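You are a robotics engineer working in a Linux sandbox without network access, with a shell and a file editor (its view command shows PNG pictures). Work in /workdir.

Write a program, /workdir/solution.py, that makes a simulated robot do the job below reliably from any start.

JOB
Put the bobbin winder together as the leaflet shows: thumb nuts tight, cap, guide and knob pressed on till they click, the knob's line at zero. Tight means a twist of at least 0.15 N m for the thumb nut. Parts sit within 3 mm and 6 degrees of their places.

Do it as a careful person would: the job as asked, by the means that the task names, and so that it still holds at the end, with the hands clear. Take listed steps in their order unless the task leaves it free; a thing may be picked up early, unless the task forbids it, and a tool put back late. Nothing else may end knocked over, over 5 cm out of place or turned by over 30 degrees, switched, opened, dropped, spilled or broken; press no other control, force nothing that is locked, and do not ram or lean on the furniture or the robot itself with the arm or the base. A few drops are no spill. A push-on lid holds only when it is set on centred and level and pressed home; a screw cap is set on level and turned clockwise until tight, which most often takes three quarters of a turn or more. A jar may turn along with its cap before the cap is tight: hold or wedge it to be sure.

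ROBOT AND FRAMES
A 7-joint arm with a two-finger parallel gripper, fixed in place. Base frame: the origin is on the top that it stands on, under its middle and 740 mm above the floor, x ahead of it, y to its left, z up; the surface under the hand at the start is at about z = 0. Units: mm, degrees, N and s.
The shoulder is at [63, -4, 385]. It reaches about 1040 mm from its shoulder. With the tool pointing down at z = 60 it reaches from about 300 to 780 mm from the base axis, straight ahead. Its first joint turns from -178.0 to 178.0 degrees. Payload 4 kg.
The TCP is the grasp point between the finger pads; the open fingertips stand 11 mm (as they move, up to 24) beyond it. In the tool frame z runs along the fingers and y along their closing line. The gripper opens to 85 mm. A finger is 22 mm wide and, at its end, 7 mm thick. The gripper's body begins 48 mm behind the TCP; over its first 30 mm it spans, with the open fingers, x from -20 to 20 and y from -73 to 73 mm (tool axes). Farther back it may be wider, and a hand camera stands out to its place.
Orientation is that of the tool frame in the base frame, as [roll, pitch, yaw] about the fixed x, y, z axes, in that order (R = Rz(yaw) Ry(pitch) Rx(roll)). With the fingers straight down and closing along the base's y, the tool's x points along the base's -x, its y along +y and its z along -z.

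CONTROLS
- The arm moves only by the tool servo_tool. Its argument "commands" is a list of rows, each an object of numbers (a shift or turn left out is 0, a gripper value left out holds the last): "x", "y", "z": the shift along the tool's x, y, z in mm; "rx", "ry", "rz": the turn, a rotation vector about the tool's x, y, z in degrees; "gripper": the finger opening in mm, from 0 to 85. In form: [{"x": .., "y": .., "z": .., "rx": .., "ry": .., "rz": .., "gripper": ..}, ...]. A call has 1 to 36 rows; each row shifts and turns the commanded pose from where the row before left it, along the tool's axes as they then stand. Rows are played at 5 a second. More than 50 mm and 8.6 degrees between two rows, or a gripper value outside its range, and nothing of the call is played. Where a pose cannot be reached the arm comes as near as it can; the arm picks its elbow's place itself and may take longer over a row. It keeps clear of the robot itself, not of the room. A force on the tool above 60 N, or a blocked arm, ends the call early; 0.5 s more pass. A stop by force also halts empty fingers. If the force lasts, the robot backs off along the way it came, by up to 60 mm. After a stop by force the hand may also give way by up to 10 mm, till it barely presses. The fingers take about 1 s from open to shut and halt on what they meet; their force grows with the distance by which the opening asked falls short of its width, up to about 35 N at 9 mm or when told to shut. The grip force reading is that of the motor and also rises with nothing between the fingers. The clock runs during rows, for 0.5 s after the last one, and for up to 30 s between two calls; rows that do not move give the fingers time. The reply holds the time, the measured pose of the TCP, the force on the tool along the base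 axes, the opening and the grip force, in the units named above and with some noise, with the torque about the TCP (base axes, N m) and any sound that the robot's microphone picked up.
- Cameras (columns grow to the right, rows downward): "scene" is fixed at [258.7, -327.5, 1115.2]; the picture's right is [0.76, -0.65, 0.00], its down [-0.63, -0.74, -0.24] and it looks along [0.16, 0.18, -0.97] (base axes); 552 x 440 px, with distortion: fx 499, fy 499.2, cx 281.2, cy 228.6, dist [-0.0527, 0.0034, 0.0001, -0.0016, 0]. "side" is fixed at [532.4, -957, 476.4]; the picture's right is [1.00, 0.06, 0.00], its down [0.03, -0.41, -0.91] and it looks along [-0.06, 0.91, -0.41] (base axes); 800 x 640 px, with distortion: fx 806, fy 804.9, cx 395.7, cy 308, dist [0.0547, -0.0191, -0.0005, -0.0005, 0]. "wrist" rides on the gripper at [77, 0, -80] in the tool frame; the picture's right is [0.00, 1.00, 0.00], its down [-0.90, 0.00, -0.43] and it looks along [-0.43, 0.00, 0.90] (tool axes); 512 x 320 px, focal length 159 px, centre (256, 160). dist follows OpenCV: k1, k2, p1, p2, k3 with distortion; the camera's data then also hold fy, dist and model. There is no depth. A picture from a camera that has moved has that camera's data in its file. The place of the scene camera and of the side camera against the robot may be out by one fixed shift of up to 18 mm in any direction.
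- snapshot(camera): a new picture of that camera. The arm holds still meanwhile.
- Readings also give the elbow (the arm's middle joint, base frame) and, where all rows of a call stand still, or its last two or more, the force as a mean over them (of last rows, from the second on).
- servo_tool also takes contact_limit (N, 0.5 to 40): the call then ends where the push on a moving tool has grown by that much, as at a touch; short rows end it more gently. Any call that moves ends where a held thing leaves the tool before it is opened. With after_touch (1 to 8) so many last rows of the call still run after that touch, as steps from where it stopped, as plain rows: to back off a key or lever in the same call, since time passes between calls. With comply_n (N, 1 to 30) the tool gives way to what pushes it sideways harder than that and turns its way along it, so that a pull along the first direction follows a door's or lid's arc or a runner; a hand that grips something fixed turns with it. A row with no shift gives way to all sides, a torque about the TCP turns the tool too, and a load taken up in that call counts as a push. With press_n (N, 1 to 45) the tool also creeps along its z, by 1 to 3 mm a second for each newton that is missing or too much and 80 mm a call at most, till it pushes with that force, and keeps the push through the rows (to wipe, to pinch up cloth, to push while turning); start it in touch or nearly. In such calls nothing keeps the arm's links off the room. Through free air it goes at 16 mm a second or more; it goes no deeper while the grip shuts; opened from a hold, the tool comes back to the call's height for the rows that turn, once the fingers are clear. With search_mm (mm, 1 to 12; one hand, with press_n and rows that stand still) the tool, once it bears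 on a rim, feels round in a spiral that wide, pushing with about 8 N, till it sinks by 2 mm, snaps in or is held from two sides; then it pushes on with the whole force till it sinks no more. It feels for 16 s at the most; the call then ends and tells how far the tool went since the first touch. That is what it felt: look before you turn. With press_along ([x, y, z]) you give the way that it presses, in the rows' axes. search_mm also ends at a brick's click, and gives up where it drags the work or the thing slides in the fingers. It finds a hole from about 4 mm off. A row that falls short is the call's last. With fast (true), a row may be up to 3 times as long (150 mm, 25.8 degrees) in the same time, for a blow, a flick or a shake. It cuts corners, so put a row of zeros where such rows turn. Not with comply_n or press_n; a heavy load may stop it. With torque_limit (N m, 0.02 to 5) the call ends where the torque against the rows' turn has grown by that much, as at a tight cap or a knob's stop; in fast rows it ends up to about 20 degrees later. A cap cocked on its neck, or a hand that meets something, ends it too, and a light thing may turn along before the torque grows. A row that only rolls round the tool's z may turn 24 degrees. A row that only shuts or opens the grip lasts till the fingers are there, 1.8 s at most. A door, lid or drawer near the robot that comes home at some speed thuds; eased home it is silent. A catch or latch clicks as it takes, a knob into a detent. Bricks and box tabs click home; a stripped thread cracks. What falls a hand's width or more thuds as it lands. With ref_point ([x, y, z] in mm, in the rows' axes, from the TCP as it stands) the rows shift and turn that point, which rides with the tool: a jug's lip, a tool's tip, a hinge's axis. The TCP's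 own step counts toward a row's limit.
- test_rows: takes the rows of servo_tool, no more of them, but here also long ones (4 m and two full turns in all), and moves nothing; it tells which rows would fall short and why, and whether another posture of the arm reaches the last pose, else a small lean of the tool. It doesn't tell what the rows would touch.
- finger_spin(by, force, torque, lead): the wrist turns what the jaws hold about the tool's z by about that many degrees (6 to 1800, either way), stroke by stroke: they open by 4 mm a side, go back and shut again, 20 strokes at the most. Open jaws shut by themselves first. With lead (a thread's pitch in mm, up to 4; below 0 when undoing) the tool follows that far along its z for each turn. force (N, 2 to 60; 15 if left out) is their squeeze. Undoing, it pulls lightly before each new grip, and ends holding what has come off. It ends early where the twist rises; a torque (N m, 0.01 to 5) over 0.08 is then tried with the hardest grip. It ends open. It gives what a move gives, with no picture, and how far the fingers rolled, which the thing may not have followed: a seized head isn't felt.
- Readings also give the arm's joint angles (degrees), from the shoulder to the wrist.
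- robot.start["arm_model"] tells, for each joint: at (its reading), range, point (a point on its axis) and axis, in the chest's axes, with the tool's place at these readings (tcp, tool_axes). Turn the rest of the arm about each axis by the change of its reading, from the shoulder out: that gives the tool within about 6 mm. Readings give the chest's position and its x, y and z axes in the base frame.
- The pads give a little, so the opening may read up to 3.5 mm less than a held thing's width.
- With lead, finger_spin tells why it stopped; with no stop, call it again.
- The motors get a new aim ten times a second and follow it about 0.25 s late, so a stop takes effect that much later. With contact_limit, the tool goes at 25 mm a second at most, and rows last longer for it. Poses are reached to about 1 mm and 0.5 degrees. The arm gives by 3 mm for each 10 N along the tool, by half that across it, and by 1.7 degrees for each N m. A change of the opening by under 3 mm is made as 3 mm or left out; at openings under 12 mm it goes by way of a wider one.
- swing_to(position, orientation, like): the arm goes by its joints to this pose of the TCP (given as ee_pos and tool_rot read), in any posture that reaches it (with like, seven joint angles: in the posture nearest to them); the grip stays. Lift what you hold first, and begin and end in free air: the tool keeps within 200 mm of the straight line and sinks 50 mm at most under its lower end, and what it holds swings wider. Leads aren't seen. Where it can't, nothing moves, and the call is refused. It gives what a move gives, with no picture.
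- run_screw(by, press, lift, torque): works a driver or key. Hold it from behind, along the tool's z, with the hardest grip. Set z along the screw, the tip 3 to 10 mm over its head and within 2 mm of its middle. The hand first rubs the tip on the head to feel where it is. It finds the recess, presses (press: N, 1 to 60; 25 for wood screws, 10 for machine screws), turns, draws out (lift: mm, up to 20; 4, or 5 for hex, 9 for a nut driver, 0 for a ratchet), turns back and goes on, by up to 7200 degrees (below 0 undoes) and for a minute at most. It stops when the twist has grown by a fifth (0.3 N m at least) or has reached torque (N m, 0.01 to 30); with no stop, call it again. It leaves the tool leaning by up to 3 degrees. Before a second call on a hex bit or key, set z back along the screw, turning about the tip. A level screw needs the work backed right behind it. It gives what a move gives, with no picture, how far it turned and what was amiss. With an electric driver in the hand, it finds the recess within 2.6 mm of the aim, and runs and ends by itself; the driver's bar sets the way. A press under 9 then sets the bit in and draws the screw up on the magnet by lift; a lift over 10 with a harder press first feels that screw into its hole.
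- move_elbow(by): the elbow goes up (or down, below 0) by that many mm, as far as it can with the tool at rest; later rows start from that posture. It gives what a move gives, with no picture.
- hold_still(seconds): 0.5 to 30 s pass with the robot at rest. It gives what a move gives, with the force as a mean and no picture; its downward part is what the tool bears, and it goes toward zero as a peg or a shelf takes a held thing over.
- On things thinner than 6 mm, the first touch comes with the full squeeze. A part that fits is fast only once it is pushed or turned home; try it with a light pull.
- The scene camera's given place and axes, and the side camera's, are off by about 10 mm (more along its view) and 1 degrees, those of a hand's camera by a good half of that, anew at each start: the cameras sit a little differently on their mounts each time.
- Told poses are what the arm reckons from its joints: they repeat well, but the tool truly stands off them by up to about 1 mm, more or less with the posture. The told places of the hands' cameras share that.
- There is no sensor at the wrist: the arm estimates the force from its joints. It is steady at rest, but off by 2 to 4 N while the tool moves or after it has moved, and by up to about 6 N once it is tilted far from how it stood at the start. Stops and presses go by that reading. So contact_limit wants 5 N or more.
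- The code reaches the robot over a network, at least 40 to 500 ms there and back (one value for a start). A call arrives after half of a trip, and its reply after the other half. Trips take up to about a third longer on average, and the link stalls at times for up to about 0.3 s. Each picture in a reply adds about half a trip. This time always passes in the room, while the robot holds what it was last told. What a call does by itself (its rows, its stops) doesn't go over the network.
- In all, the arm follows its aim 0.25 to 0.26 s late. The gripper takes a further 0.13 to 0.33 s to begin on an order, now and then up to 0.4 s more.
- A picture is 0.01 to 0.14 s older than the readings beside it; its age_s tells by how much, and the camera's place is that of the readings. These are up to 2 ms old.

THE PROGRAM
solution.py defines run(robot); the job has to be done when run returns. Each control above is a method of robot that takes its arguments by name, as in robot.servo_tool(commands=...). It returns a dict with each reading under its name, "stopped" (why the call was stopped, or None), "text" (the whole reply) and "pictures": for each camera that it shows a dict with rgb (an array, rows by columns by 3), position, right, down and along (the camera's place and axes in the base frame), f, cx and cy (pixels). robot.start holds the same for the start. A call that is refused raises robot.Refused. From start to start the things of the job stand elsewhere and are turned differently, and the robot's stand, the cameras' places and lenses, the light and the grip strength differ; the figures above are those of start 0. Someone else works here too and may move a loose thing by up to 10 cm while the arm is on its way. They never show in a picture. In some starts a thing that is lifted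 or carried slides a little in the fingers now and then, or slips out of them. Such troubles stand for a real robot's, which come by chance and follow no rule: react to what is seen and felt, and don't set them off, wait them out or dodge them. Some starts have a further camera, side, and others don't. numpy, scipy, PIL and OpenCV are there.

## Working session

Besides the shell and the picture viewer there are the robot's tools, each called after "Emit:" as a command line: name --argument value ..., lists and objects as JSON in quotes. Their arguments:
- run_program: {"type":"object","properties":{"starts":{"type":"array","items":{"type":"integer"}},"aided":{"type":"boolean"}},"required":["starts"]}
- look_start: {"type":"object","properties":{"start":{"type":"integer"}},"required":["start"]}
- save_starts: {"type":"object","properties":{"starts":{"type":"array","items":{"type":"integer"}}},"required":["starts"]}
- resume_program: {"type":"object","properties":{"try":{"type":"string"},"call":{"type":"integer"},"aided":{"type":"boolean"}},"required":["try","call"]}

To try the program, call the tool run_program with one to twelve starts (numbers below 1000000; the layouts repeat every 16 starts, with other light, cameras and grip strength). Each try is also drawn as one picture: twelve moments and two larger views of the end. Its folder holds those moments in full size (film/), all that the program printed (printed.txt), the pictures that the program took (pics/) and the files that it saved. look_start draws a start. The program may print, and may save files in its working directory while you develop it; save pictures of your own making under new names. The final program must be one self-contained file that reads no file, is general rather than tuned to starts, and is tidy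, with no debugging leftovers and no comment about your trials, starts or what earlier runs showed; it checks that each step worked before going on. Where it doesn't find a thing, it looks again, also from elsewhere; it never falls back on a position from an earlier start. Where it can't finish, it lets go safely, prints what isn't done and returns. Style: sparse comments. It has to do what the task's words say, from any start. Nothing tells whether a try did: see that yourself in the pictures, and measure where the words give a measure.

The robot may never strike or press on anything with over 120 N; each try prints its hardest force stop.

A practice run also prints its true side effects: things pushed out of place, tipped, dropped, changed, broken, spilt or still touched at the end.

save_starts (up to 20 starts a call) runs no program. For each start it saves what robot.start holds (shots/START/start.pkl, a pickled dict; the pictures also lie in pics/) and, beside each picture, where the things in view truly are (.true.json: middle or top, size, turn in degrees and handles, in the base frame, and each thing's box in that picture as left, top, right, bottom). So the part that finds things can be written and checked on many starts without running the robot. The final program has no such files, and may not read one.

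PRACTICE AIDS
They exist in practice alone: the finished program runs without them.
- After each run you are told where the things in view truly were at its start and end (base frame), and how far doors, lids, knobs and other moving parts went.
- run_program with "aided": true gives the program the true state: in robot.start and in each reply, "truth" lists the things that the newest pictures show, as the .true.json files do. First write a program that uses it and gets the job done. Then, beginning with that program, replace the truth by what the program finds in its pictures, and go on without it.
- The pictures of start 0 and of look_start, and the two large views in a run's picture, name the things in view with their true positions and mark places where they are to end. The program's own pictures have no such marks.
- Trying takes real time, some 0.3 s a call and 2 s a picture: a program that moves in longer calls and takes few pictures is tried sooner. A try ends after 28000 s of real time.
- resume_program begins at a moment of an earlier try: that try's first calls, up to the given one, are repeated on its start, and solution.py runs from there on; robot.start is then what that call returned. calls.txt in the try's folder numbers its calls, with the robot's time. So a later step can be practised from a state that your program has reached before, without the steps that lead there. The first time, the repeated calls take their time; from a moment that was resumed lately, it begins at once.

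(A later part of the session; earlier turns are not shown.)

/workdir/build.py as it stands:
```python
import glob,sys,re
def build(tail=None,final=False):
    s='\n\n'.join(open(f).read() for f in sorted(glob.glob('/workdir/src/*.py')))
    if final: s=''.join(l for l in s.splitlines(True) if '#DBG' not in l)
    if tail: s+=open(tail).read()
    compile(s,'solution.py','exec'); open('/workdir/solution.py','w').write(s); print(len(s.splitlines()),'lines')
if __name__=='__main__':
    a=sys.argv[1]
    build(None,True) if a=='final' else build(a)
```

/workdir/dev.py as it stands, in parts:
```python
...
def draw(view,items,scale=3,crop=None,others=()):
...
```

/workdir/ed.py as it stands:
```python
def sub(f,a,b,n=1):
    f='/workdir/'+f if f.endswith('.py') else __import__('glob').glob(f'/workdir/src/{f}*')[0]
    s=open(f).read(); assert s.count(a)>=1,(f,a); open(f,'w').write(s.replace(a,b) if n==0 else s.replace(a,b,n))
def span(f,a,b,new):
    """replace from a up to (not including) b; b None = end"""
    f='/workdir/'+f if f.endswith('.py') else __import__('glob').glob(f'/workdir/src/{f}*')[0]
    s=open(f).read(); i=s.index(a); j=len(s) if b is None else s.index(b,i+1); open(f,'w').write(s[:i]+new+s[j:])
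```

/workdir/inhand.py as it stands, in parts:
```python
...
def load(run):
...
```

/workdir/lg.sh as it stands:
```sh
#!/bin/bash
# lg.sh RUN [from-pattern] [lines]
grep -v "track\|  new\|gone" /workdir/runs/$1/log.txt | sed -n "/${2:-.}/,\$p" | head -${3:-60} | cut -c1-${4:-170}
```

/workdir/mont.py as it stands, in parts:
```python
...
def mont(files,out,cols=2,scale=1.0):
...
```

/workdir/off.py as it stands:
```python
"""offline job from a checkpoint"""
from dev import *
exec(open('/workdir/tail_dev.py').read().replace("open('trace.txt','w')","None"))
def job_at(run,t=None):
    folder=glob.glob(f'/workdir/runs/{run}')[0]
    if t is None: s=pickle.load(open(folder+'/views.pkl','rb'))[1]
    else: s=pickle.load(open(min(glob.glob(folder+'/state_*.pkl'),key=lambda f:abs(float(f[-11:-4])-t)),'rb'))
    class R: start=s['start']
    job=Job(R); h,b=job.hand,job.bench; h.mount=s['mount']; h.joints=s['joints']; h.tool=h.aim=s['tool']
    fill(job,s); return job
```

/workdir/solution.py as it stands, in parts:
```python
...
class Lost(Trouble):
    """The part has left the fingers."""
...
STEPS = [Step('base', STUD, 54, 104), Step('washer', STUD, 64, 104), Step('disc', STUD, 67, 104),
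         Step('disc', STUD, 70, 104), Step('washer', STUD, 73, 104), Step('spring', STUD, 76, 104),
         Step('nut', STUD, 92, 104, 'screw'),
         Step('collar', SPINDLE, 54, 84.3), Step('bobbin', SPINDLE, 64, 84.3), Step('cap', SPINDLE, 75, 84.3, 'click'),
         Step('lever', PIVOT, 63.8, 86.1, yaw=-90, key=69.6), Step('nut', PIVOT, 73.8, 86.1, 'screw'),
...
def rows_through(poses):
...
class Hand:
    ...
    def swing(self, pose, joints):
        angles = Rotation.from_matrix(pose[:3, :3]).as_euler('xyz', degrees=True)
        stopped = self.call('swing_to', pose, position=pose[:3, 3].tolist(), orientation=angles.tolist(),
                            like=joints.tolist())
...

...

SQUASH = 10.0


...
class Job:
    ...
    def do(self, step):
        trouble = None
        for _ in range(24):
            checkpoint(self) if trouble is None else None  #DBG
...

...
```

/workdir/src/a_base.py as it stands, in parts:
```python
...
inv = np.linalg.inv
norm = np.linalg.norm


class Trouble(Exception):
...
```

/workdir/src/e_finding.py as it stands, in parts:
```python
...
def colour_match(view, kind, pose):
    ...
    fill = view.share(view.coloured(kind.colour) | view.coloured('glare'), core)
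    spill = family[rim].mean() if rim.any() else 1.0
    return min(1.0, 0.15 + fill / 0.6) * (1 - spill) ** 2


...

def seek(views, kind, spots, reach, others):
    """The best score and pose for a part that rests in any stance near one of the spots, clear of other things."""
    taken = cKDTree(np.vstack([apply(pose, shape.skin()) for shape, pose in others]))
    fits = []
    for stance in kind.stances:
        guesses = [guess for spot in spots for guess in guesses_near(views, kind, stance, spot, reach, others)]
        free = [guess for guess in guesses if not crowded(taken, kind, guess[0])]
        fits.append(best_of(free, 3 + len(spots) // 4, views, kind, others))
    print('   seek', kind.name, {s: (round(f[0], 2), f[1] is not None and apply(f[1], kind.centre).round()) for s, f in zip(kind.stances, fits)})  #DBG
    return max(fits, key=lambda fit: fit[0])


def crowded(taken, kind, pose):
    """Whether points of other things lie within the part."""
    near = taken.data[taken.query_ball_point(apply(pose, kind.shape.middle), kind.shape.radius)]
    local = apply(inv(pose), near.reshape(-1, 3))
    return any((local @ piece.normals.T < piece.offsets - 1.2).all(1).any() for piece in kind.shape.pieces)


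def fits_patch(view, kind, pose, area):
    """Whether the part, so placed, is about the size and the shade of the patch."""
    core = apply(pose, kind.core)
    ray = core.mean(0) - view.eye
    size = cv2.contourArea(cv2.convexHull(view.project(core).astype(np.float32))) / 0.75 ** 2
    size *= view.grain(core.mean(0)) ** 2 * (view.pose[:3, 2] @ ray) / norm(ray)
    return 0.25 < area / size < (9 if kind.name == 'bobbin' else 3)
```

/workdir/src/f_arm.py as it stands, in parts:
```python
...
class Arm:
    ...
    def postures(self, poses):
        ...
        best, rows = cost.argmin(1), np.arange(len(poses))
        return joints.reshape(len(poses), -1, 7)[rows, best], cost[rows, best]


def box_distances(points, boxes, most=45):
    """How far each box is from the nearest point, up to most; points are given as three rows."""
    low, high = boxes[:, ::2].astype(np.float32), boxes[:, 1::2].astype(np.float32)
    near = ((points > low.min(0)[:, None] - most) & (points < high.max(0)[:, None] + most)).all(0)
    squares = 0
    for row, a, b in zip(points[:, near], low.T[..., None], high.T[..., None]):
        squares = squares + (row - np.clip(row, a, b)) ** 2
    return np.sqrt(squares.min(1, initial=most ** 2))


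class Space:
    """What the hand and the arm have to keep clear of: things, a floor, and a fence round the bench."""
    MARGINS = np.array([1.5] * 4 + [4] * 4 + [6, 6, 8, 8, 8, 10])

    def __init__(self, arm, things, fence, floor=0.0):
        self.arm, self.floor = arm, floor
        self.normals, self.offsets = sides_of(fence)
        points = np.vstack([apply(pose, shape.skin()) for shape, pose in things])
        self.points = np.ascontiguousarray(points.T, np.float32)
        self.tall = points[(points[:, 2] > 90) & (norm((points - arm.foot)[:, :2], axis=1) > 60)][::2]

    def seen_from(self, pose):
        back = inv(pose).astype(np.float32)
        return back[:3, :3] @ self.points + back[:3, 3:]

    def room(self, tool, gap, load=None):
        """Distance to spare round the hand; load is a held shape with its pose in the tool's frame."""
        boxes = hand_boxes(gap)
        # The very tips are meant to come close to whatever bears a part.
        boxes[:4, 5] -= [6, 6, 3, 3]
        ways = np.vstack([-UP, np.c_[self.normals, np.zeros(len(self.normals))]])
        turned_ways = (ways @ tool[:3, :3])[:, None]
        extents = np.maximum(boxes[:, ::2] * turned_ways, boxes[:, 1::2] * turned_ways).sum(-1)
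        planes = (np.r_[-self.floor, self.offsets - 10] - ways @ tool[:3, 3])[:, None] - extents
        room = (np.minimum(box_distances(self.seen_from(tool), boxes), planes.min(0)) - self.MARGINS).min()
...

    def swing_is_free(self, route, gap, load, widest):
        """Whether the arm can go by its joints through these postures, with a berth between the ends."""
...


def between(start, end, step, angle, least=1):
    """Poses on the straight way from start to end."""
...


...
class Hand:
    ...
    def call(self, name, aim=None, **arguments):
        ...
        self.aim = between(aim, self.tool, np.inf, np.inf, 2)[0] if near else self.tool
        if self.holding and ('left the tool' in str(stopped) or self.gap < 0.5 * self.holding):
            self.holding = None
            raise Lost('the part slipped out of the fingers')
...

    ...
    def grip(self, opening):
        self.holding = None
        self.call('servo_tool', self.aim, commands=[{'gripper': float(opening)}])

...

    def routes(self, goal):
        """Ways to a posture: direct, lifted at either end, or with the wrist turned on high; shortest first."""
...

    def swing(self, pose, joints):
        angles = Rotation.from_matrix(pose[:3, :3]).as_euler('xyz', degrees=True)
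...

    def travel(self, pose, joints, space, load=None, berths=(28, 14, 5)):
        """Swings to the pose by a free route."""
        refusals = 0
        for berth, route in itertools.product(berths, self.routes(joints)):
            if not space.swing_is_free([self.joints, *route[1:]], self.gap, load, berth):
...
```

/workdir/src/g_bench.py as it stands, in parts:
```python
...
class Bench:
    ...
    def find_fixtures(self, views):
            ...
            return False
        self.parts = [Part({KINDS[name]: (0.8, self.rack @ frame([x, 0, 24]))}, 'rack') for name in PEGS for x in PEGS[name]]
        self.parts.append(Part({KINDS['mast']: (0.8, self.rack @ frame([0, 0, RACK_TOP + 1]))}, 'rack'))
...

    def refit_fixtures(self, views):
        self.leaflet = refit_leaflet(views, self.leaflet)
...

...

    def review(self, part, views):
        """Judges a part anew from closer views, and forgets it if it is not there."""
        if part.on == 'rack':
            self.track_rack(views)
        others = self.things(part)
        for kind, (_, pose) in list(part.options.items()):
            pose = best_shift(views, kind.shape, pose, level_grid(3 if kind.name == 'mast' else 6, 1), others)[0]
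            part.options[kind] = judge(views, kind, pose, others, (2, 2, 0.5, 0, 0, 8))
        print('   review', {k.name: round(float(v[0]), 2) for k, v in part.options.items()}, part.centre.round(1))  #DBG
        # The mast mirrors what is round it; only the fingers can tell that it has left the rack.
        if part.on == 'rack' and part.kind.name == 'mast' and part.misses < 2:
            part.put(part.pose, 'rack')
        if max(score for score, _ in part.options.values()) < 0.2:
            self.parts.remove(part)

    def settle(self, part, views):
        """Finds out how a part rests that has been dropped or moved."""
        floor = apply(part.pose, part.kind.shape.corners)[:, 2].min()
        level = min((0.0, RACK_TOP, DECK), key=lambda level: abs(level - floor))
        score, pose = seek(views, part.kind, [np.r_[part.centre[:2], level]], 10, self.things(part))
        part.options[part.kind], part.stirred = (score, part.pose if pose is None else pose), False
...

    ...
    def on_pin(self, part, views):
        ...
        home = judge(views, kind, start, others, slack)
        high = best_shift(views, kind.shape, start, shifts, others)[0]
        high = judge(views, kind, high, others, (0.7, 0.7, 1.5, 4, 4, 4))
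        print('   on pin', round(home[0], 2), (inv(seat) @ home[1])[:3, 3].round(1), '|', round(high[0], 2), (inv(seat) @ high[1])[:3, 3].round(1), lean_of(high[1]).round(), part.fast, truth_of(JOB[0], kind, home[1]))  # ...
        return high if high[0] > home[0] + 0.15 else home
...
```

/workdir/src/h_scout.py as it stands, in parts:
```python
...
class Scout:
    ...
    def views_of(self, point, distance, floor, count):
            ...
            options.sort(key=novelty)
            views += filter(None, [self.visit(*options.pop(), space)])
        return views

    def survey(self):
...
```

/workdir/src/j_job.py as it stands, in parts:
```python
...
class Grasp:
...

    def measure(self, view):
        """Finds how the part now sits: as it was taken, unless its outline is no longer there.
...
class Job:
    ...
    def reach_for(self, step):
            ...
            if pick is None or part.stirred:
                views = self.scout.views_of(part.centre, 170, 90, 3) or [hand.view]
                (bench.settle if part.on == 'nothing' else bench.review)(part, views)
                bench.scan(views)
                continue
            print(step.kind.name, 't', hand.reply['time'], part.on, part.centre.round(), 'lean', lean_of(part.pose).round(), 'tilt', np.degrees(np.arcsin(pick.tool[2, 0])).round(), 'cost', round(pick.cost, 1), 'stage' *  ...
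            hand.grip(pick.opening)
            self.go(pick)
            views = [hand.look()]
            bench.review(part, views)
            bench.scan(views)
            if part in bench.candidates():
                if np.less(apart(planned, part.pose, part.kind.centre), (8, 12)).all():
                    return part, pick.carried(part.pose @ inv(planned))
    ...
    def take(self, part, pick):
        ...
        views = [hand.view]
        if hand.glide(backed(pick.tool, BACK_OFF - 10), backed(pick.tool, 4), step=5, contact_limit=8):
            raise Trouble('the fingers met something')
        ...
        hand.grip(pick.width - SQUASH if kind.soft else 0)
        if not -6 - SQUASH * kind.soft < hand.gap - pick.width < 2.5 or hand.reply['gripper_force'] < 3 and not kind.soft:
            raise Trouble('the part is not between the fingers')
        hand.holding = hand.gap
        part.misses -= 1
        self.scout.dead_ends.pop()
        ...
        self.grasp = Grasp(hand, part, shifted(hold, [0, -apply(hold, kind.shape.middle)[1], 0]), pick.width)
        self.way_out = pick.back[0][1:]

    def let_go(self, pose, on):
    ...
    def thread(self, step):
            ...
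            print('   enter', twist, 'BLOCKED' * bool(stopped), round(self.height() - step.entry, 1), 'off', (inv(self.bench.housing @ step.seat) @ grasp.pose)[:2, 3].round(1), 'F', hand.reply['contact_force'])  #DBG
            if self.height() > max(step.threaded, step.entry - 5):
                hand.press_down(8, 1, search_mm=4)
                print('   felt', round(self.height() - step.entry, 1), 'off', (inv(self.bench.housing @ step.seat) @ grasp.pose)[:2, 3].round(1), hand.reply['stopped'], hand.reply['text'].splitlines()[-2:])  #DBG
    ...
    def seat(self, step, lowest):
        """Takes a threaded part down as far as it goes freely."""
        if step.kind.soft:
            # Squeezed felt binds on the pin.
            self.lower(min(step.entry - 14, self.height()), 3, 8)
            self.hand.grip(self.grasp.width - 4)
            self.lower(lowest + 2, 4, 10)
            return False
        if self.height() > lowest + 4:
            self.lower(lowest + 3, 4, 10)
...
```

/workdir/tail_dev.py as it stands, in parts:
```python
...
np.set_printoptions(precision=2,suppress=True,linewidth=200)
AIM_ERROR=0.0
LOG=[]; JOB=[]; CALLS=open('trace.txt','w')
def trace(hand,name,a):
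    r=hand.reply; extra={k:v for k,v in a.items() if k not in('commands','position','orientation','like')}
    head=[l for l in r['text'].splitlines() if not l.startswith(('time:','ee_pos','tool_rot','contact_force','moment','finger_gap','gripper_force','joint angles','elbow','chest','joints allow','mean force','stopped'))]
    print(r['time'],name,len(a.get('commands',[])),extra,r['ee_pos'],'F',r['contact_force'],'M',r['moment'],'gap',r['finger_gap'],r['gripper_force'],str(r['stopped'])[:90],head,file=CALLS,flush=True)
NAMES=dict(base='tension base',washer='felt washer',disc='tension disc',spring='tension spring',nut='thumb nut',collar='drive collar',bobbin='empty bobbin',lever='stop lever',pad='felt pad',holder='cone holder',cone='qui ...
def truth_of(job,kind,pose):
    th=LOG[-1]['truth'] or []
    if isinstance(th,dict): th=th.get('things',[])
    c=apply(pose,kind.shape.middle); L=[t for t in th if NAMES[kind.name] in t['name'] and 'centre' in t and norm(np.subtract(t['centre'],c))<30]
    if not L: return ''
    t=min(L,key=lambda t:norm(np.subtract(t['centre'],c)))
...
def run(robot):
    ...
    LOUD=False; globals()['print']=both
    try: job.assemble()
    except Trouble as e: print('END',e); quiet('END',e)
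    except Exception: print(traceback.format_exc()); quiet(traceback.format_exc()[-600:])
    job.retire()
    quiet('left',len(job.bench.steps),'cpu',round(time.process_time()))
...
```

```bash
cd /workdir && cat > t29.py <<'EOF'
from off import *
from inhand import load
LOG,state=load('016_start7'); job=job_at('016_start7',234); JOB.append(job)
V=lambda *ts:[e['view']() for e in LOG if any(abs(e['time']-t)<1 for t in ts)]
k=KINDS['disc']; ims=[]
for t,p in((243,(703.7,117,24)),(489,(545.7,314.4,0))):
    v=V(t)[0]; pose=best_shift([v],k.shape,frame(p),level_grid(6,1))[0]
    pose,q=refine([v],k.shape,pose,(2,2,.5,0,0,0),(),(2,1.5,1,1),pivot=k.centre)
    print(t,pose[:3,3],q,colour_match(v,k,pose))
    ims.append(draw(v,[(k.shape,pose)],6,(pose[:3,3],30)))
    for name in('plain','glare'):
        w=copy.copy(v); w.rgb=np.dstack([v.coloured(name)*255.]*3); ims.append(draw(w,[],6,(pose[:3,3],30)))
    u=v.project(pose[:3,3]).round().astype(int); print(v.rgb[u[1],u[0]:u[0]+20].astype(int).tolist())
mont(ims,'v/a.png',3)
EOF
OMP_NUM_THREADS=1 timeout 500 python t29.py
```

```text
243 [703.21 117.2   23.88] 0.8591743685494243 0.03181884587289991
[[149, 118, 95], [147, 117, 96], [125, 100, 84], [117, 100, 90], [246, 235, 230], [243, 236, 231], [241, 235, 231], [240, 234, 231], [240, 233, 231], [240, 234, 231], [241, 234, 231], [243, 235, 229], [251, 235, 223], [169, 142, 122], [189, 154, 128], [188, 149, 121], [184, 145, 115], [179, 140, 110], [178, 138, 108], [177, 137, 106]]
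489 [545.62 314.39  -0.07] 0.8016091041557892 0.04359376886849416
[[187, 159, 137], [181, 153, 132], [162, 137, 118], [224, 206, 192], [255, 247, 240], [255, 247, 243], [254, 247, 244], [254, 247, 244], [255, 248, 245], [254, 247, 243], [255, 246, 241], [255, 247, 237], [255, 234, 214], [154, 122, 92], [167, 131, 95], [169, 132, 94], [169, 132, 93], [169, 131, 91], [173, 135, 93], [177, 137, 96]]
```

View /workdir/v/a.png

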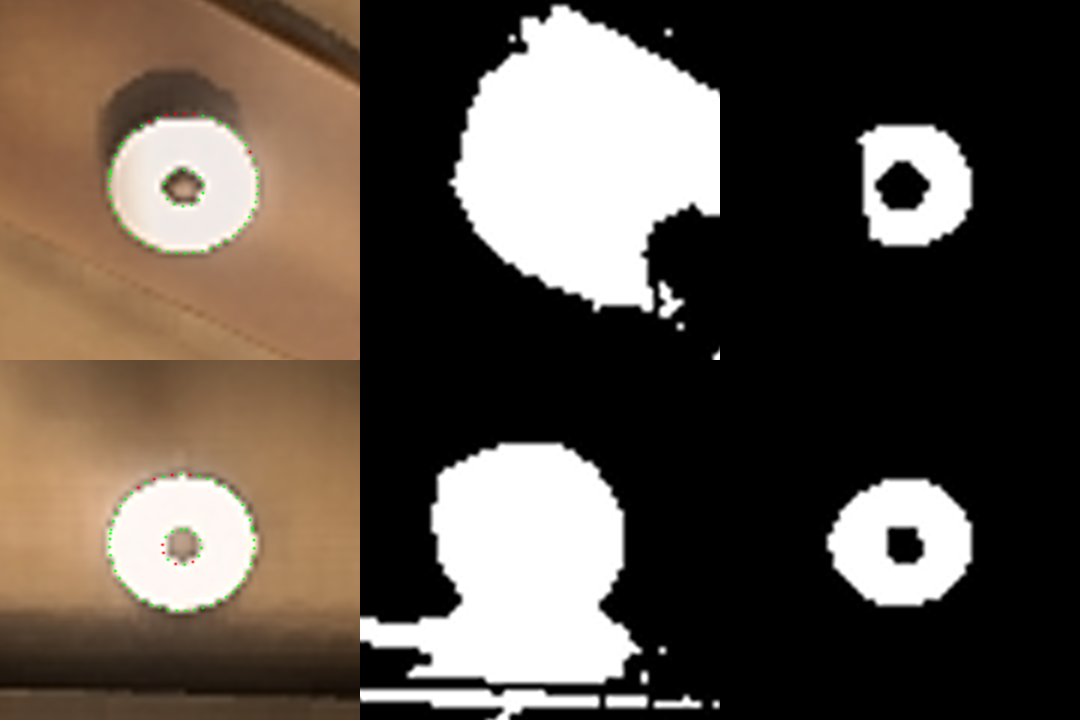

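```bash
cd /workdir && cp -r src src_old3 && cat > e2.py <<'EOF'
from ed import *
# routes
span('f','    def swing_is_free(','def between(','''    def clearances(self, joints, gap, load):
        """Yields the number and the room of each posture, the lowest tool first."""
        tools, points, _ = self.arm.forward(joints)
        for i in np.argsort(tools[:, 2, 3]):
            yield i, min(self.room(tools[i], gap, load), self.arm_room(tools[i], points[i]))

    def routes(self, ends, gap, load, berths):
        """Yields free ways between two postures, with a wide berth first; it narrows toward the ends."""
        marks = np.array([[0, 0, 0, 1], [90, 0, -100, 1]]).T
        places = self.arm.forward(ends)[0] @ marks
        tight = [min(room, 0) for _, room in sorted(self.clearances(ends, gap, load))]

        def is_free(*route):
            joints = np.vstack([np.linspace(a, b, int(stride(a, b) / 8) + 2) for a, b in zip(route, route[1:])])
            gone = norm((self.arm.forward(joints)[0] @ marks)[:, None] - places, axis=2).max(-1)
            least = np.minimum((tight + 0.25 * gone).min(1) - 3, berth)
            return all(room >= least[i] for i, room in self.clearances(joints, gap, load))

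        plain = self.arm.plain_routes(ends)
        for berth in berths:
            yield from (route for route in plain if is_free(*route))
            if berth < 20:
                yield from filter(None, (self.arm.sought_route(ends, is_free) for _ in range(2)))


def stride(a, b):
    """A measure of how far the arm sweeps between two postures."""
    return abs(b - a) @ [4, 4, 3, 3, 2, 2, 1]


''')
sub('f','''        return joints.reshape(len(poses), -1, 7)[rows, best], cost[rows, best]
''','''        return joints.reshape(len(poses), -1, 7)[rows, best], cost[rows, best]

    def plain_routes(self, ends):
        """Ways between two postures, direct or lifted at either end; shortest first."""
        lifted = []
        for joints, tool in zip(ends, self.forward(ends)[0]):
            out = (tool[:3, 3] - self.foot) * [1, 1, 0]
            inward = out * (420 / norm(out) - 1)
            poses = np.array([shifted(tool, rise * UP + pull * inward)
                              for rise, pull in ((70, 0), (150, 0), (150, 0.5), (250, 0.2), (250, 0.8), (380, 0.8))])
            found, spare = self.solve(poses, np.tile(joints, (len(poses), 1)))
            found = found[(spare > 2) & (abs(found - joints).max(1) < 100) & (poses[:, 2, 3] < 560)]
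            lifted.append([[]] + [[q] for q in found] + [[joints - [0, lean, 0, 0, 0, 0, 0]] for lean in (15, 30)])
        routes = [[ends[0], *a, *b, ends[1]] for a in lifted[0] for b in lifted[1]]
        return sorted(routes, key=lambda route: abs(np.diff(route, axis=0))[:, :6].max(1).sum() + 10 * len(route))

    def sought_route(self, ends, is_free):
        """A way found by growing a tree of postures from either end, or None."""
        low = np.maximum(ends.min(0) - [35, 40, 25, 35, 40, 40, 50], self.limits[:, 0] + 6)
        high = np.minimum(ends.max(0) + [35, 5, 25, 10, 40, 40, 50], self.limits[:, 1] - 6)
        trees = [[ends[0]]], [[ends[1]]]
        for number in range(300):
            own, other = trees[number % 2], trees[1 - number % 2]
            aim = CHANCE.uniform(low, high)
            branch = min(own, key=lambda branch: stride(branch[-1], aim))
            bud = branch[-1] + (aim - branch[-1]) * min(1, CHANCE.uniform(40, 300) / stride(branch[-1], aim))
            if is_free(branch[-1], bud):
                own.append(branch + [bud])
                facing = min(other, key=lambda branch: stride(branch[-1], bud))
                if is_free(bud, facing[-1]):
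                    route = (own[-1] + facing[::-1])[::-1 if number % 2 else 1]
                    for i in reversed(range(1, len(route) - 1)):
                        if is_free(route[i - 1], route[i + 1]):
                            del route[i]
                    return route
        return None
''')
sub('a',"norm = np.linalg.norm\n","norm = np.linalg.norm\nCHANCE = np.random.default_rng(0)\n")
span('f','    def routes(self, goal):','    def swing(self','')
span('f','        refusals = 0\n',None,'''        for refusals in range(4):
            routes = space.routes(np.array([self.joints, joints]), self.gap, load, berths)
            route = next(itertools.islice(routes, refusals, None), None)
            if route is None:
                break
            try:
                for stop in route[1:]:
                    legs = int(abs(stop - self.joints)[:6].max() / 60) + 1
                    for leg in np.linspace(self.joints, stop, legs + 1)[1:]:
                        self.swing(pose if np.allclose(leg, joints) else self.arm.forward(leg[None])[0][0], leg)
                return
            except self.robot.Refused:
                print('   refused', self.joints, leg.round(), joints.round())  #DBG
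                continue
        raise NoWay('no free way there')
''')
sub('f','berths=(28, 14, 5)','berths=(28, 14, 4)')
# colour
sub('e','''    spill = family[rim].mean() if rim.any() else 1.0
''','''    alike = abs(np.log((view.light + 10) / (np.median(sample(view.light, view.project(core))) + 10))) < 0.35
    spill = (family & alike)[rim].mean() if rim.any() else 1.0
''')
span('e','def seek(','def fits_patch','''def seek(views, kind, spots, reach, others):
    """The best score and pose for a part that rests in any stance near one of the spots, clear of other things."""
    fits = []
    for stance in kind.stances:
        guesses = [guess for spot in spots for guess in guesses_near(views, kind, stance, spot, reach, others)]
        free = (guess for guess in sorted(guesses, key=lambda guess: -guess[1])
                if not any(overlap((kind.shape, guess[0]), other) for other in others))
        fits.append(best_of(itertools.islice(free, 3 + len(spots) // 4), 99, views, kind, others))
    print('   seek', kind.name, {s: (round(float(f[0]), 2), f[1] is not None and apply(f[1], kind.centre).round().tolist()) for s, f in zip(kind.stances, fits)})  #DBG
    return max(fits, key=lambda fit: fit[0])


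def overlap(one, other):
    """Whether either of two placed shapes reaches into the other."""
    if norm(np.subtract(*(apply(pose, shape.middle) for shape, pose in (one, other)))) > one[0].radius + other[0].radius:
        return False
    for (shape, pose), (guest, place) in ((one, other), (other, one)):
        points = apply(inv(pose) @ place, guest.skin())
        points = points[norm(points - shape.middle, axis=1) < shape.radius]
        if any((points @ piece.normals.T < piece.offsets - 1.2).all(1).any() for piece in shape.pieces):
            return True
    return False


''')
EOF
python e2.py && cat > t28.py <<'EOF'
from off import *
for run in ('016_start5','016_start10','016_start11','016_start12'):
    job=job_at(run,1e5); JOB[:]=[job]; h=job.hand; b=job.bench; h.gap=43
    st=pickle.load(open(f'runs/{run}/views.pkl','rb'))[1]
    part=b.candidates()[0]; step=b.steps[0]; pick=job.plan(part,Planner.pick,step); goal=pick.joints; load=None; sp=job.scout.space()
    if run.endswith('5'):
        h.joints=st['joints']; pl=job.plan(part,Planner.fitting,step,pick.hold,pick.width); goal=pl.joints; load=(part.kind.shape,pick.hold); h.gap=29; sp=job.scout.space(part)
    if run.endswith('12'): h.joints=st['joints']
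    ends=np.array([h.joints,goal]); print(run,ends.round().tolist(),[round(float(r),1) for _,r in sorted(sp.clearances(ends,h.gap,load))])
    for berth in (28,14,4):
        t=time.time(); r=next(sp.routes(ends,h.gap,load,[berth]),None); print('  ',berth,round(time.time()-t,1),r and np.round(r[1:-1]).tolist())
EOF
OMP_NUM_THREADS=1 timeout 500 python t28.py; OMP_NUM_THREADS=1 timeout 500 python t29.py | grep -v '^\[\['
```

```text
016_start5 [[90.0, 26.0, 12.0, 132.0, -14.0, 22.0, -83.0], [-12.0, 47.0, 0.0, 94.0, -0.0, 39.0, 60.0]] [12.1, 23.0]
   28 0.3 [[90.0, -4.0, 12.0, 132.0, -14.0, 22.0, -83.0]]
   14 0.3 [[90.0, -4.0, 12.0, 132.0, -14.0, 22.0, -83.0]]
   4 0.1 [[-12.0, 40.0, 0.0, 91.0, -0.0, 48.0, 60.0]]
016_start10 [[2.0, 62.0, 31.0, 87.0, -3.0, 75.0, -142.0], [89.0, 61.0, 0.0, 118.0, -85.0, -50.0, 1.0]] [35.0, 11.7]
   28 0.4 None
   14 4.8 None
   4 2.8 [[36.0, 49.0, 17.0, 90.0, -4.0, 65.0, -141.0], [16.0, 38.0, 10.0, 97.0, -62.0, 35.0, -75.0], [43.0, 45.0, -12.0, 120.0, -96.0, 3.0, -67.0]]
016_start11 [[30.0, 77.0, 31.0, 43.0, -6.0, 103.0, -145.0], [67.0, 43.0, -30.0, 131.0, -100.0, -13.0, -36.0]] [-0.3, 29.5]
   28 0.3 None
   14 1.3 [[34.0, 42.0, 8.0, 86.0, 16.0, 58.0, -95.0], [31.0, 48.0, -29.0, 110.0, -55.0, 32.0, -80.0], [49.0, 36.0, -11.0, 98.0, -56.0, 20.0, -40.0], [66.0, 42.0, -23.0, 120.0, -101.0, -0.0, -32.0]]
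   4 1.2 [[30.0, 60.0, 6.0, 83.0, -33.0, 78.0, -100.0], [61.0, 41.0, -13.0, 116.0, -100.0, 19.0, -81.0]]
016_start12 [[36.0, 10.0, -38.0, 116.0, -169.0, -52.0, 21.0], [54.0, 41.0, -30.0, 133.0, -116.0, -22.0, -35.0]] [35.0, 25.9]
   28 0.1 []
   14 0.1 []
   4 0.1 []
243 [703.21 117.2   23.88] 0.8591743685494243 1.0
489 [545.62 314.39  -0.07] 0.8016091041557892 0.8219116048786378
```

```bash
cd /workdir && cat > e3.py <<'EOF'
from ed import *
span('g',"        self.parts = [Part({KINDS[name]: (0.8, self.rack @ frame([x, 0, 24]))}","    def refit_fixtures",'''        self.parts = self.rack_parts()
        return True

    def rack_parts(self):
        """The parts of a full rack."""
        places = [(name, [x, 0, 24]) for name in PEGS for x in PEGS[name]] + [('mast', [0, 0, RACK_TOP + 1])]
        return [Part({KINDS[name]: (0.8, self.rack @ frame(at))}, 'rack') for name, at in places]

''')
span('g',"    def review(self","    def settle",'''    def review(self, part, views):
        """Judges a part anew from closer views. If it is not seen, it is first doubted and then forgotten."""
        if part.on == 'rack':
            self.track_rack(views)
        others, options = self.things(part), {}
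        for kind, (_, pose) in part.options.items():
            pose = best_shift(views, kind.shape, pose, level_grid(3 if kind.name == 'mast' else 6, 1), others)[0]
            options[kind] = judge(views, kind, pose, others, (2, 2, 0.5, 0, 0, 8))
        print('   review', {k.name: round(float(v[0]), 2) for k, v in options.items()}, apply(options[part.kind][1], part.kind.centre).round(1))  #DBG
        # The mast mirrors what is round it; only the fingers can tell that it has left the rack.
        if part.on == 'rack' and part.kind.name == 'mast' and part.misses < 2:
            options[part.kind] = 0.8, options[part.kind][1]
        if max(score for score, _ in options.values()) >= 0.2:
            part.options, part.stirred = options, False
        elif part.stirred:
            self.parts.remove(part)
        else:
            part.stirred = True

''')
sub('g','''        high = best_shift(views, kind.shape, start, shifts, others)[0]
        high = judge(views, kind, high, others, (0.7, 0.7, 1.5, 4, 4, 4))
''','''        cocked = [start @ frame(rotation=turn(lean)) for lean in level_grid(15, 7)]
        high = max((best_shift(views, kind.shape, pose, shifts, others) for pose in cocked), key=lambda fit: fit[1])[0]
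        high = judge(views, kind, high, others, (0.7, 0.7, 1.5, 4, 4, 4))
''')
sub('h','''        bench.scan(views)
        bench.comb(views, bench.rack,''','''        bench.scan(views)
        for part in bench.rack_parts():
            if part.kind in bench.missing() and all(norm(part.centre - other.centre) > 15 for other in bench.parts):
                part.stirred, part.misses = True, 2
                bench.parts.append(part)
                bench.review(part, views)
        bench.comb(views, bench.rack,''')
sub('h','''            views += filter(None, [self.visit(*options.pop(), space)])
        return views
''','''            views += filter(None, [self.visit(*options.pop(), space)])
        return views or [self.hand.look()]
''')
sub('j',"self.scout.views_of(part.centre, 170, 90, 3) or [hand.view]","self.scout.views_of(part.centre, 170, 90, 3)")
sub('j',"            if part in bench.candidates():\n","            if part in bench.candidates() and not part.stirred:\n")
# pad
sub('f','''        if self.holding and ('left the tool' in str(stopped) or self.gap < 0.5 * self.holding):
''','''        if self.holding and self.holding.has_gone(stopped):
''')
sub('j',"        hand.holding = hand.gap\n","")
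sub('j',"        self.way_out = pick.back[0][1:]\n","        hand.holding, self.way_out = self.grasp, pick.back[0][1:]\n")
sub('j','''    def measure(self, view):''','''    def has_gone(self, stopped):
        if self.kind.soft:
            return self.hand.reply['gripper_force'] < 1
        return 'left the tool' in str(stopped) or self.hand.gap < 0.5 * self.width

    def measure(self, view):''')
sub('j','''        if step.kind.soft:
            # Squeezed felt binds on the pin.
            self.lower(min(step.entry - 14, self.height()), 3, 8)
            self.hand.grip(self.grasp.width - 4)
            self.lower(lowest + 2, 4, 10)
            return False
''','''        if step.kind.soft:
            # Squeezed felt binds on the pin; eased, it slides down by itself.
            self.hand.grip(self.grasp.width - 6.5)
            self.lower(max(self.height() - 8, lowest), 2, 8)
            return False
''')
sub('j','''            if self.height() > max(step.threaded, step.entry - 5):
''','''            if kind.soft and self.height() < step.entry - 1.5:
                return step.height + off[2, 3]
            if self.height() > max(step.threaded, step.entry - 5) and not kind.soft:
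''')
sub('tail_dev.py',"r['gripper_force'],str(r['stopped'])[:90],head","r['gripper_force'],str(r['stopped'])[:90],head,np.round(hand.joints).astype(int).tolist() if name=='swing_to' else ''")
EOF
python e3.py && python build.py tail_dev.py; grep -h -A2 "^mast" runs/016_*/log.txt | grep review; python - <<'EOF'
import pickle
LOG,s=pickle.load(open('/workdir/runs/016_start1/views.pkl','rb'))
print({t['name'] for e in LOG for t in (e['truth'] or [])})
EOF
```

```text
2197 lines
   review {'mast': 0.18} [234.1 379.5  88.5]
   review {'mast': 0.42} [215.8 285.8  88.6]
   review {'mast': 0.25} [368.8 143.5  88.4]
   review {'mast': 0.24} [244.7 299.9  88.4]
   review {'mast': 0.4} [229.7 259.2  88.4]
   review {'mast': 0.16} [227.8 303.4  88.4]
{'cone holder', 'quilting thread cone', 'thumb nut', 'square mast', 'empty bobbin', 'winder housing', 'tension base', 'tension disc', 'tension spring', 'stop lever', 'drive collar', 'eyelet bar', 'felt pad', 'felt washer'}
```

```bash
cd /workdir && for r in 014_start3 016_start4 016_start7 016_start12 016_start13; do echo == $r; grep -B3 "left the tool" runs/$r/trace.txt | sed 's/M \[[^]]*\]//; s/F \[[^]]*\]//; s/servo_tool//; s/contact_limit/cl/; s/; the commanded pose[^[]*//' | cut -c1-170 | grep -v "press_n" | head -9; done; ./lg.sh 016_start13 '^cone' 9 150;  ./lg.sh 016_start4 '^nut' 8 150
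```

```text
== 014_start3
903.6  3 {'cl': 8} [708.8, -126.6, 27.6]   gap 39.1 0.0 None []
905.0  1 {} [708.7, -126.8, 27.6]   gap 24.4 34.4 None []
906.1  2 {'cl': 15} [708.2, -126.5, 33.0]   gap 24.4 33.4 None []
908.0  5 {} [708.7, -126.5, 107.7]   gap 0.0 15.2 stopped in row 5: the held thing left the tool[]
--
928.5  2 {'cl': 15} [740.7, -101.8, 31.4]   gap 23.9 33.7 None []
930.3  6 {} [740.2, -101.8, 106.2]   gap 23.9 33.7 None []
931.5 hold_still 0 {'seconds': 0.5} [740.5, -101.7, 105.8]   gap 23.9 33.7 None []
935.0 swing_to 0 {} [651.4, -124.2, 123.5]   gap 0.0 25.6 the held thing left the tool['heard: thud']
== 016_start4
516.3  4 {'cl': 8} [177.9, -8.2, 28.1]   gap 39.1 0.1 None []
517.8  1 {} [178.2, -8.2, 28.1]   gap 24.7 24.8 None []
518.9  2 {'cl': 15} [177.9, -8.4, 32.8]   gap 24.7 24.9 None []
521.0  6 {} [218.9, 15.8, 91.8]   gap 0.0 15.4 stopped in row 6: the held thing left the tool[]
== 016_start7
262.9  5 {} [803.5, 100.6, 126.1]   gap 28.8 40.6 None []
264.0 hold_still 0 {'seconds': 0.5} [804.0, 100.9, 126.3]   gap 28.8 40.2 None []
265.4 swing_to 0 {} [803.4, 100.6, 196.8]   gap 28.8 40.6 None []
272.7 swing_to 0 {} [525.9, 306.1, 146.2]   gap 0.0 31.3 the held thing left the tool[]
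--
4458.0  2 {'cl': 15} [480.9, 343.1, 78.8]   gap 24.4 40.9 None []
4459.8  6 {} [478.4, 338.6, 159.3]   gap 24.8 40.4 None []
4460.9 hold_still 0 {'seconds': 0.5} [479.7, 339.5, 158.7]   gap 24.8 40.8 None []
4464.2 swing_to 0 {} [474.9, 340.8, 172.8]   gap 0.0 33.2 the held thing left the tool[]
== 016_start12
440.5  6 {} [130.5, 295.9, 108.8]   gap 24.4 41.6 None []
441.6 hold_still 0 {'seconds': 0.5} [130.6, 296.2, 108.4]   gap 24.4 42.0 None []
446.2 swing_to 0 {} [129.5, 297.0, 258.3]   gap 24.4 41.4 None []
447.7 swing_to 0 {} [191.5, 317.4, 261.2]   gap 0.0 33.5 the held thing left the tool['heard: thud']
== 016_start13
1344.3 hold_still 0 {'seconds': 0.5} [79.4, -420.7, 149.2]   gap 44.7 3.3 None []
1345.7  3 {'cl': 8} [79.6, -420.9, 143.1]   gap 44.7 2.9 None []
1347.5  6 {'cl': 6} [79.5, -420.7, 135.7]   gap 44.5 2.0 None []
--
1485.7  3 {'cl': 8} [455.8, 162.3, 72.5]   gap 68.9 0.0 None []
1487.8  1 {} [455.5, 162.2, 72.3]   gap 42.4 42.5 None []
1488.8  2 {'cl': 15} [456.0, 163.0, 76.8]   gap 42.4 42.5 None []
1490.3  5 {} [455.4, 162.5, 152.6]   gap 32.0 0.0 stopped in row 5: the held thing left the tool[]
cone t 1469.2 nothing [456. 163.  45.] lean 0.0 tilt 0.0 cost 0.1 
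   review {'cone': 0.79} [455.7 162.3  44.7]
   near 0.68 [ 0.   0.1 -0.1] 0.0 T[-0.1 -0.7  0. ] tilt 0/0
   TROUBLE 1490.3 the part slipped out of the fingers
   seek cone {'upright': (np.float64(0.79), array([456., 162.,  45.])), 'inverted': (np.float64(0.42), array([465., 158.,  55.])), 'lying': (np.float6
cone t 1497.0 nothing [456. 162.  45.] lean 0.0 tilt 0.0 cost 0.1 
   review {'cone': 0.79} [456.3 162.   44.7]
   near 0.67 [0.  0.  0.1] 0.2 T[ 0.6 -0.4  0.2] tilt 0/0
   measure 0.68 [ 0.3  0.   0.2 -0.4] | 0.69 [-0.   0.1  0.9 -0.3]  T[ 1.  -0.4  1.3] tilt 0/1
nut t 498.0 nothing [171. -13.   8.] lean 0.0 tilt -40.0 cost 0.8 
   review {'nut': 0.57, 'holder': 0.12} [172.  -11.9   8.2]
   near 0.79 [-1.9 -0.7 -0.2] -0.5 T[-0.   0.8 -0.8] tilt 0/0
   TROUBLE 521.0 the part slipped out of the fingers
nut t 528.5 nothing [ 690. -197.    8.] lean 0.0 tilt 0.0 cost 0.0 
   review {'spring': 0.06, 'collar': 0.08, 'bobbin': 0.08, 'guide': 0.05, 'knob': 0.07, 'nut': 0.75, 'holder': 0.3} [ 689.3 -197.1    8.4]
   near 0.65 [-0.2  0.1  0.1] -0.0 
   measure 0.68 [-0.1  0.1 -0.1  0.1] | 0.87 [-0.   0.2 -0.1  4. ]  
```

```bash
cd /workdir && python - <<'EOF'
import pickle,glob,collections,numpy as np
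from dev import STEPS
G=collections.defaultdict(list)
for f in glob.glob('/workdir/runs/016_*/views.pkl'):
    LOG,s=pickle.load(open(f,'rb'))
    for e in LOG:
        if e['hold'] is not None: k=STEPS[e['step']].kind; G[k.name].append(e['gap']-k.width)
for k,v in G.items(): print(k,np.percentile(v,[0,10,50,90,100]).round(1))
EOF
cat > e4.py <<'EOF'
from ed import *
sub('f',"""        angles = Rotation.from_matrix(pose[:3, :3]).as_euler('xyz', degrees=True)
""","""        maybe_drop(self, joints)  #DBG
        angles = Rotation.from_matrix(pose[:3, :3]).as_euler('xyz', degrees=True)
""")
sub('tail_dev.py',"AIM_ERROR=0.0\n","""AIM_ERROR=0.0
DROP_P=0.0; DROP_KINDS=None; SKIP=True; DICE=np.random.default_rng(); DROPPED=set()
def maybe_drop(hand,joints):
    if not hand.holding or not JOB: return
    n=len(STEPS)-len(JOB[0].bench.steps); kind=STEPS[n].kind
    if n in DROPPED or DROP_KINDS and kind.name not in DROP_KINDS or DICE.random()>DROP_P: return
    DROPPED.add(n); q=hand.joints+(joints-hand.joints)*DICE.uniform(0.02,0.8); hand.swing(hand.arm.forward(q[None])[0][0],q)
    way=hand.arm.forward(joints[None])[0][0][:3,3]-hand.tool[:3,3]; way=way/norm(way)*min(12,norm(way)/5)
    rows=rows_through([shifted(hand.tool,way*i) for i in range(5)]); rows[0]['gripper']=float(min(85,hand.gap+8))
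    print('   DROP',kind.name,'from',hand.holding.pose[:3,3].round()); hand.holding=None
    hand.call('servo_tool',commands=rows); raise Lost('dropped on purpose')
""")
sub('tail_dev.py',"""    try: job.assemble()
    except Trouble as e: print('END',e); quiet('END',e)
    except Exception: print(traceback.format_exc()); quiet(traceback.format_exc()[-600:])
""","""    while job.bench.steps:
        try: job.assemble()
        except Trouble as e:
            s=job.bench.steps[0]; print('END',e); quiet('END',s.kind.name,e)
            if not SKIP or not job.bench.surveyed: break
            job.retire(); n=len(STEPS)-len(job.bench.steps)
            while job.bench.steps and np.allclose(job.bench.steps[0].seat[:2,3],s.seat[:2,3]): job.bench.steps.pop(0)
        except Exception: print(traceback.format_exc()); quiet(traceback.format_exc()[-600:]); break
""")
sub('j',"for _ in range(24):","for _ in range(TRIES):")
sub('j',"SQUASH = 10.0","SQUASH = 10.0\nTRIES = 24")
sub('tail_dev.py',"AIM_ERROR=0.0\n","AIM_ERROR=0.0; TRIES=10\n")
EOF
python e4.py; cat > dv.sh <<'EOF'
#!/bin/bash
# dv.sh 'python settings' : dev build with overrides
cd /workdir; python build.py tail_dev.py; echo "$1" >> solution.py
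EOF
chmod +x dv.sh; ./dv.sh 'DROP_P=0.3'
```

```text
base [-1.2 -1.1 -0.9 -0.2 -0.1]
washer [-0.6 -0.6  0.2  0.4  0.4]
disc [-6.  -1.3 -1.2  0.   0.1]
spring [-1.4 -1.2 -0.8  0.4  0.5]
nut [-0.6 -0.2  0.2  0.3  0.4]
collar [-2.3 -2.1 -1.4 -1.  -0.9]
bobbin [-0.5 -0.3  0.2  0.3  0.3]
cap [-0.8 -0.5 -0.3  0.1  0.1]
lever [ 0.   0.   0.1  0.1 47.2]
guide [-0.7 -0.7 -0.3 -0.1  0.2]
knob [0.6 0.6 0.7 1.5 1.5]
pad [-9.1 -9.1 -8.8 -8.5 -8.5]
holder [-0.8 -0.7 -0.1  0.5  0.5]
cone [-1.1 -1.1  0.7  1.   1. ]
mast [0.  0.  0.  0.2 0.2]
bar [0.  0.  0.1 0.1 0.8]
2214 lines
```

```bash
cd /workdir && python - <<'EOF'
from ed import *
sub('j',"if not -6 - SQUASH * kind.soft < hand.gap - pick.width < 2.5 or","if not -3.8 - SQUASH * kind.soft < hand.gap - pick.width < 3 or")
EOF
./dv.sh 'DROP_P=0.2'
```

```text
2214 lines
```

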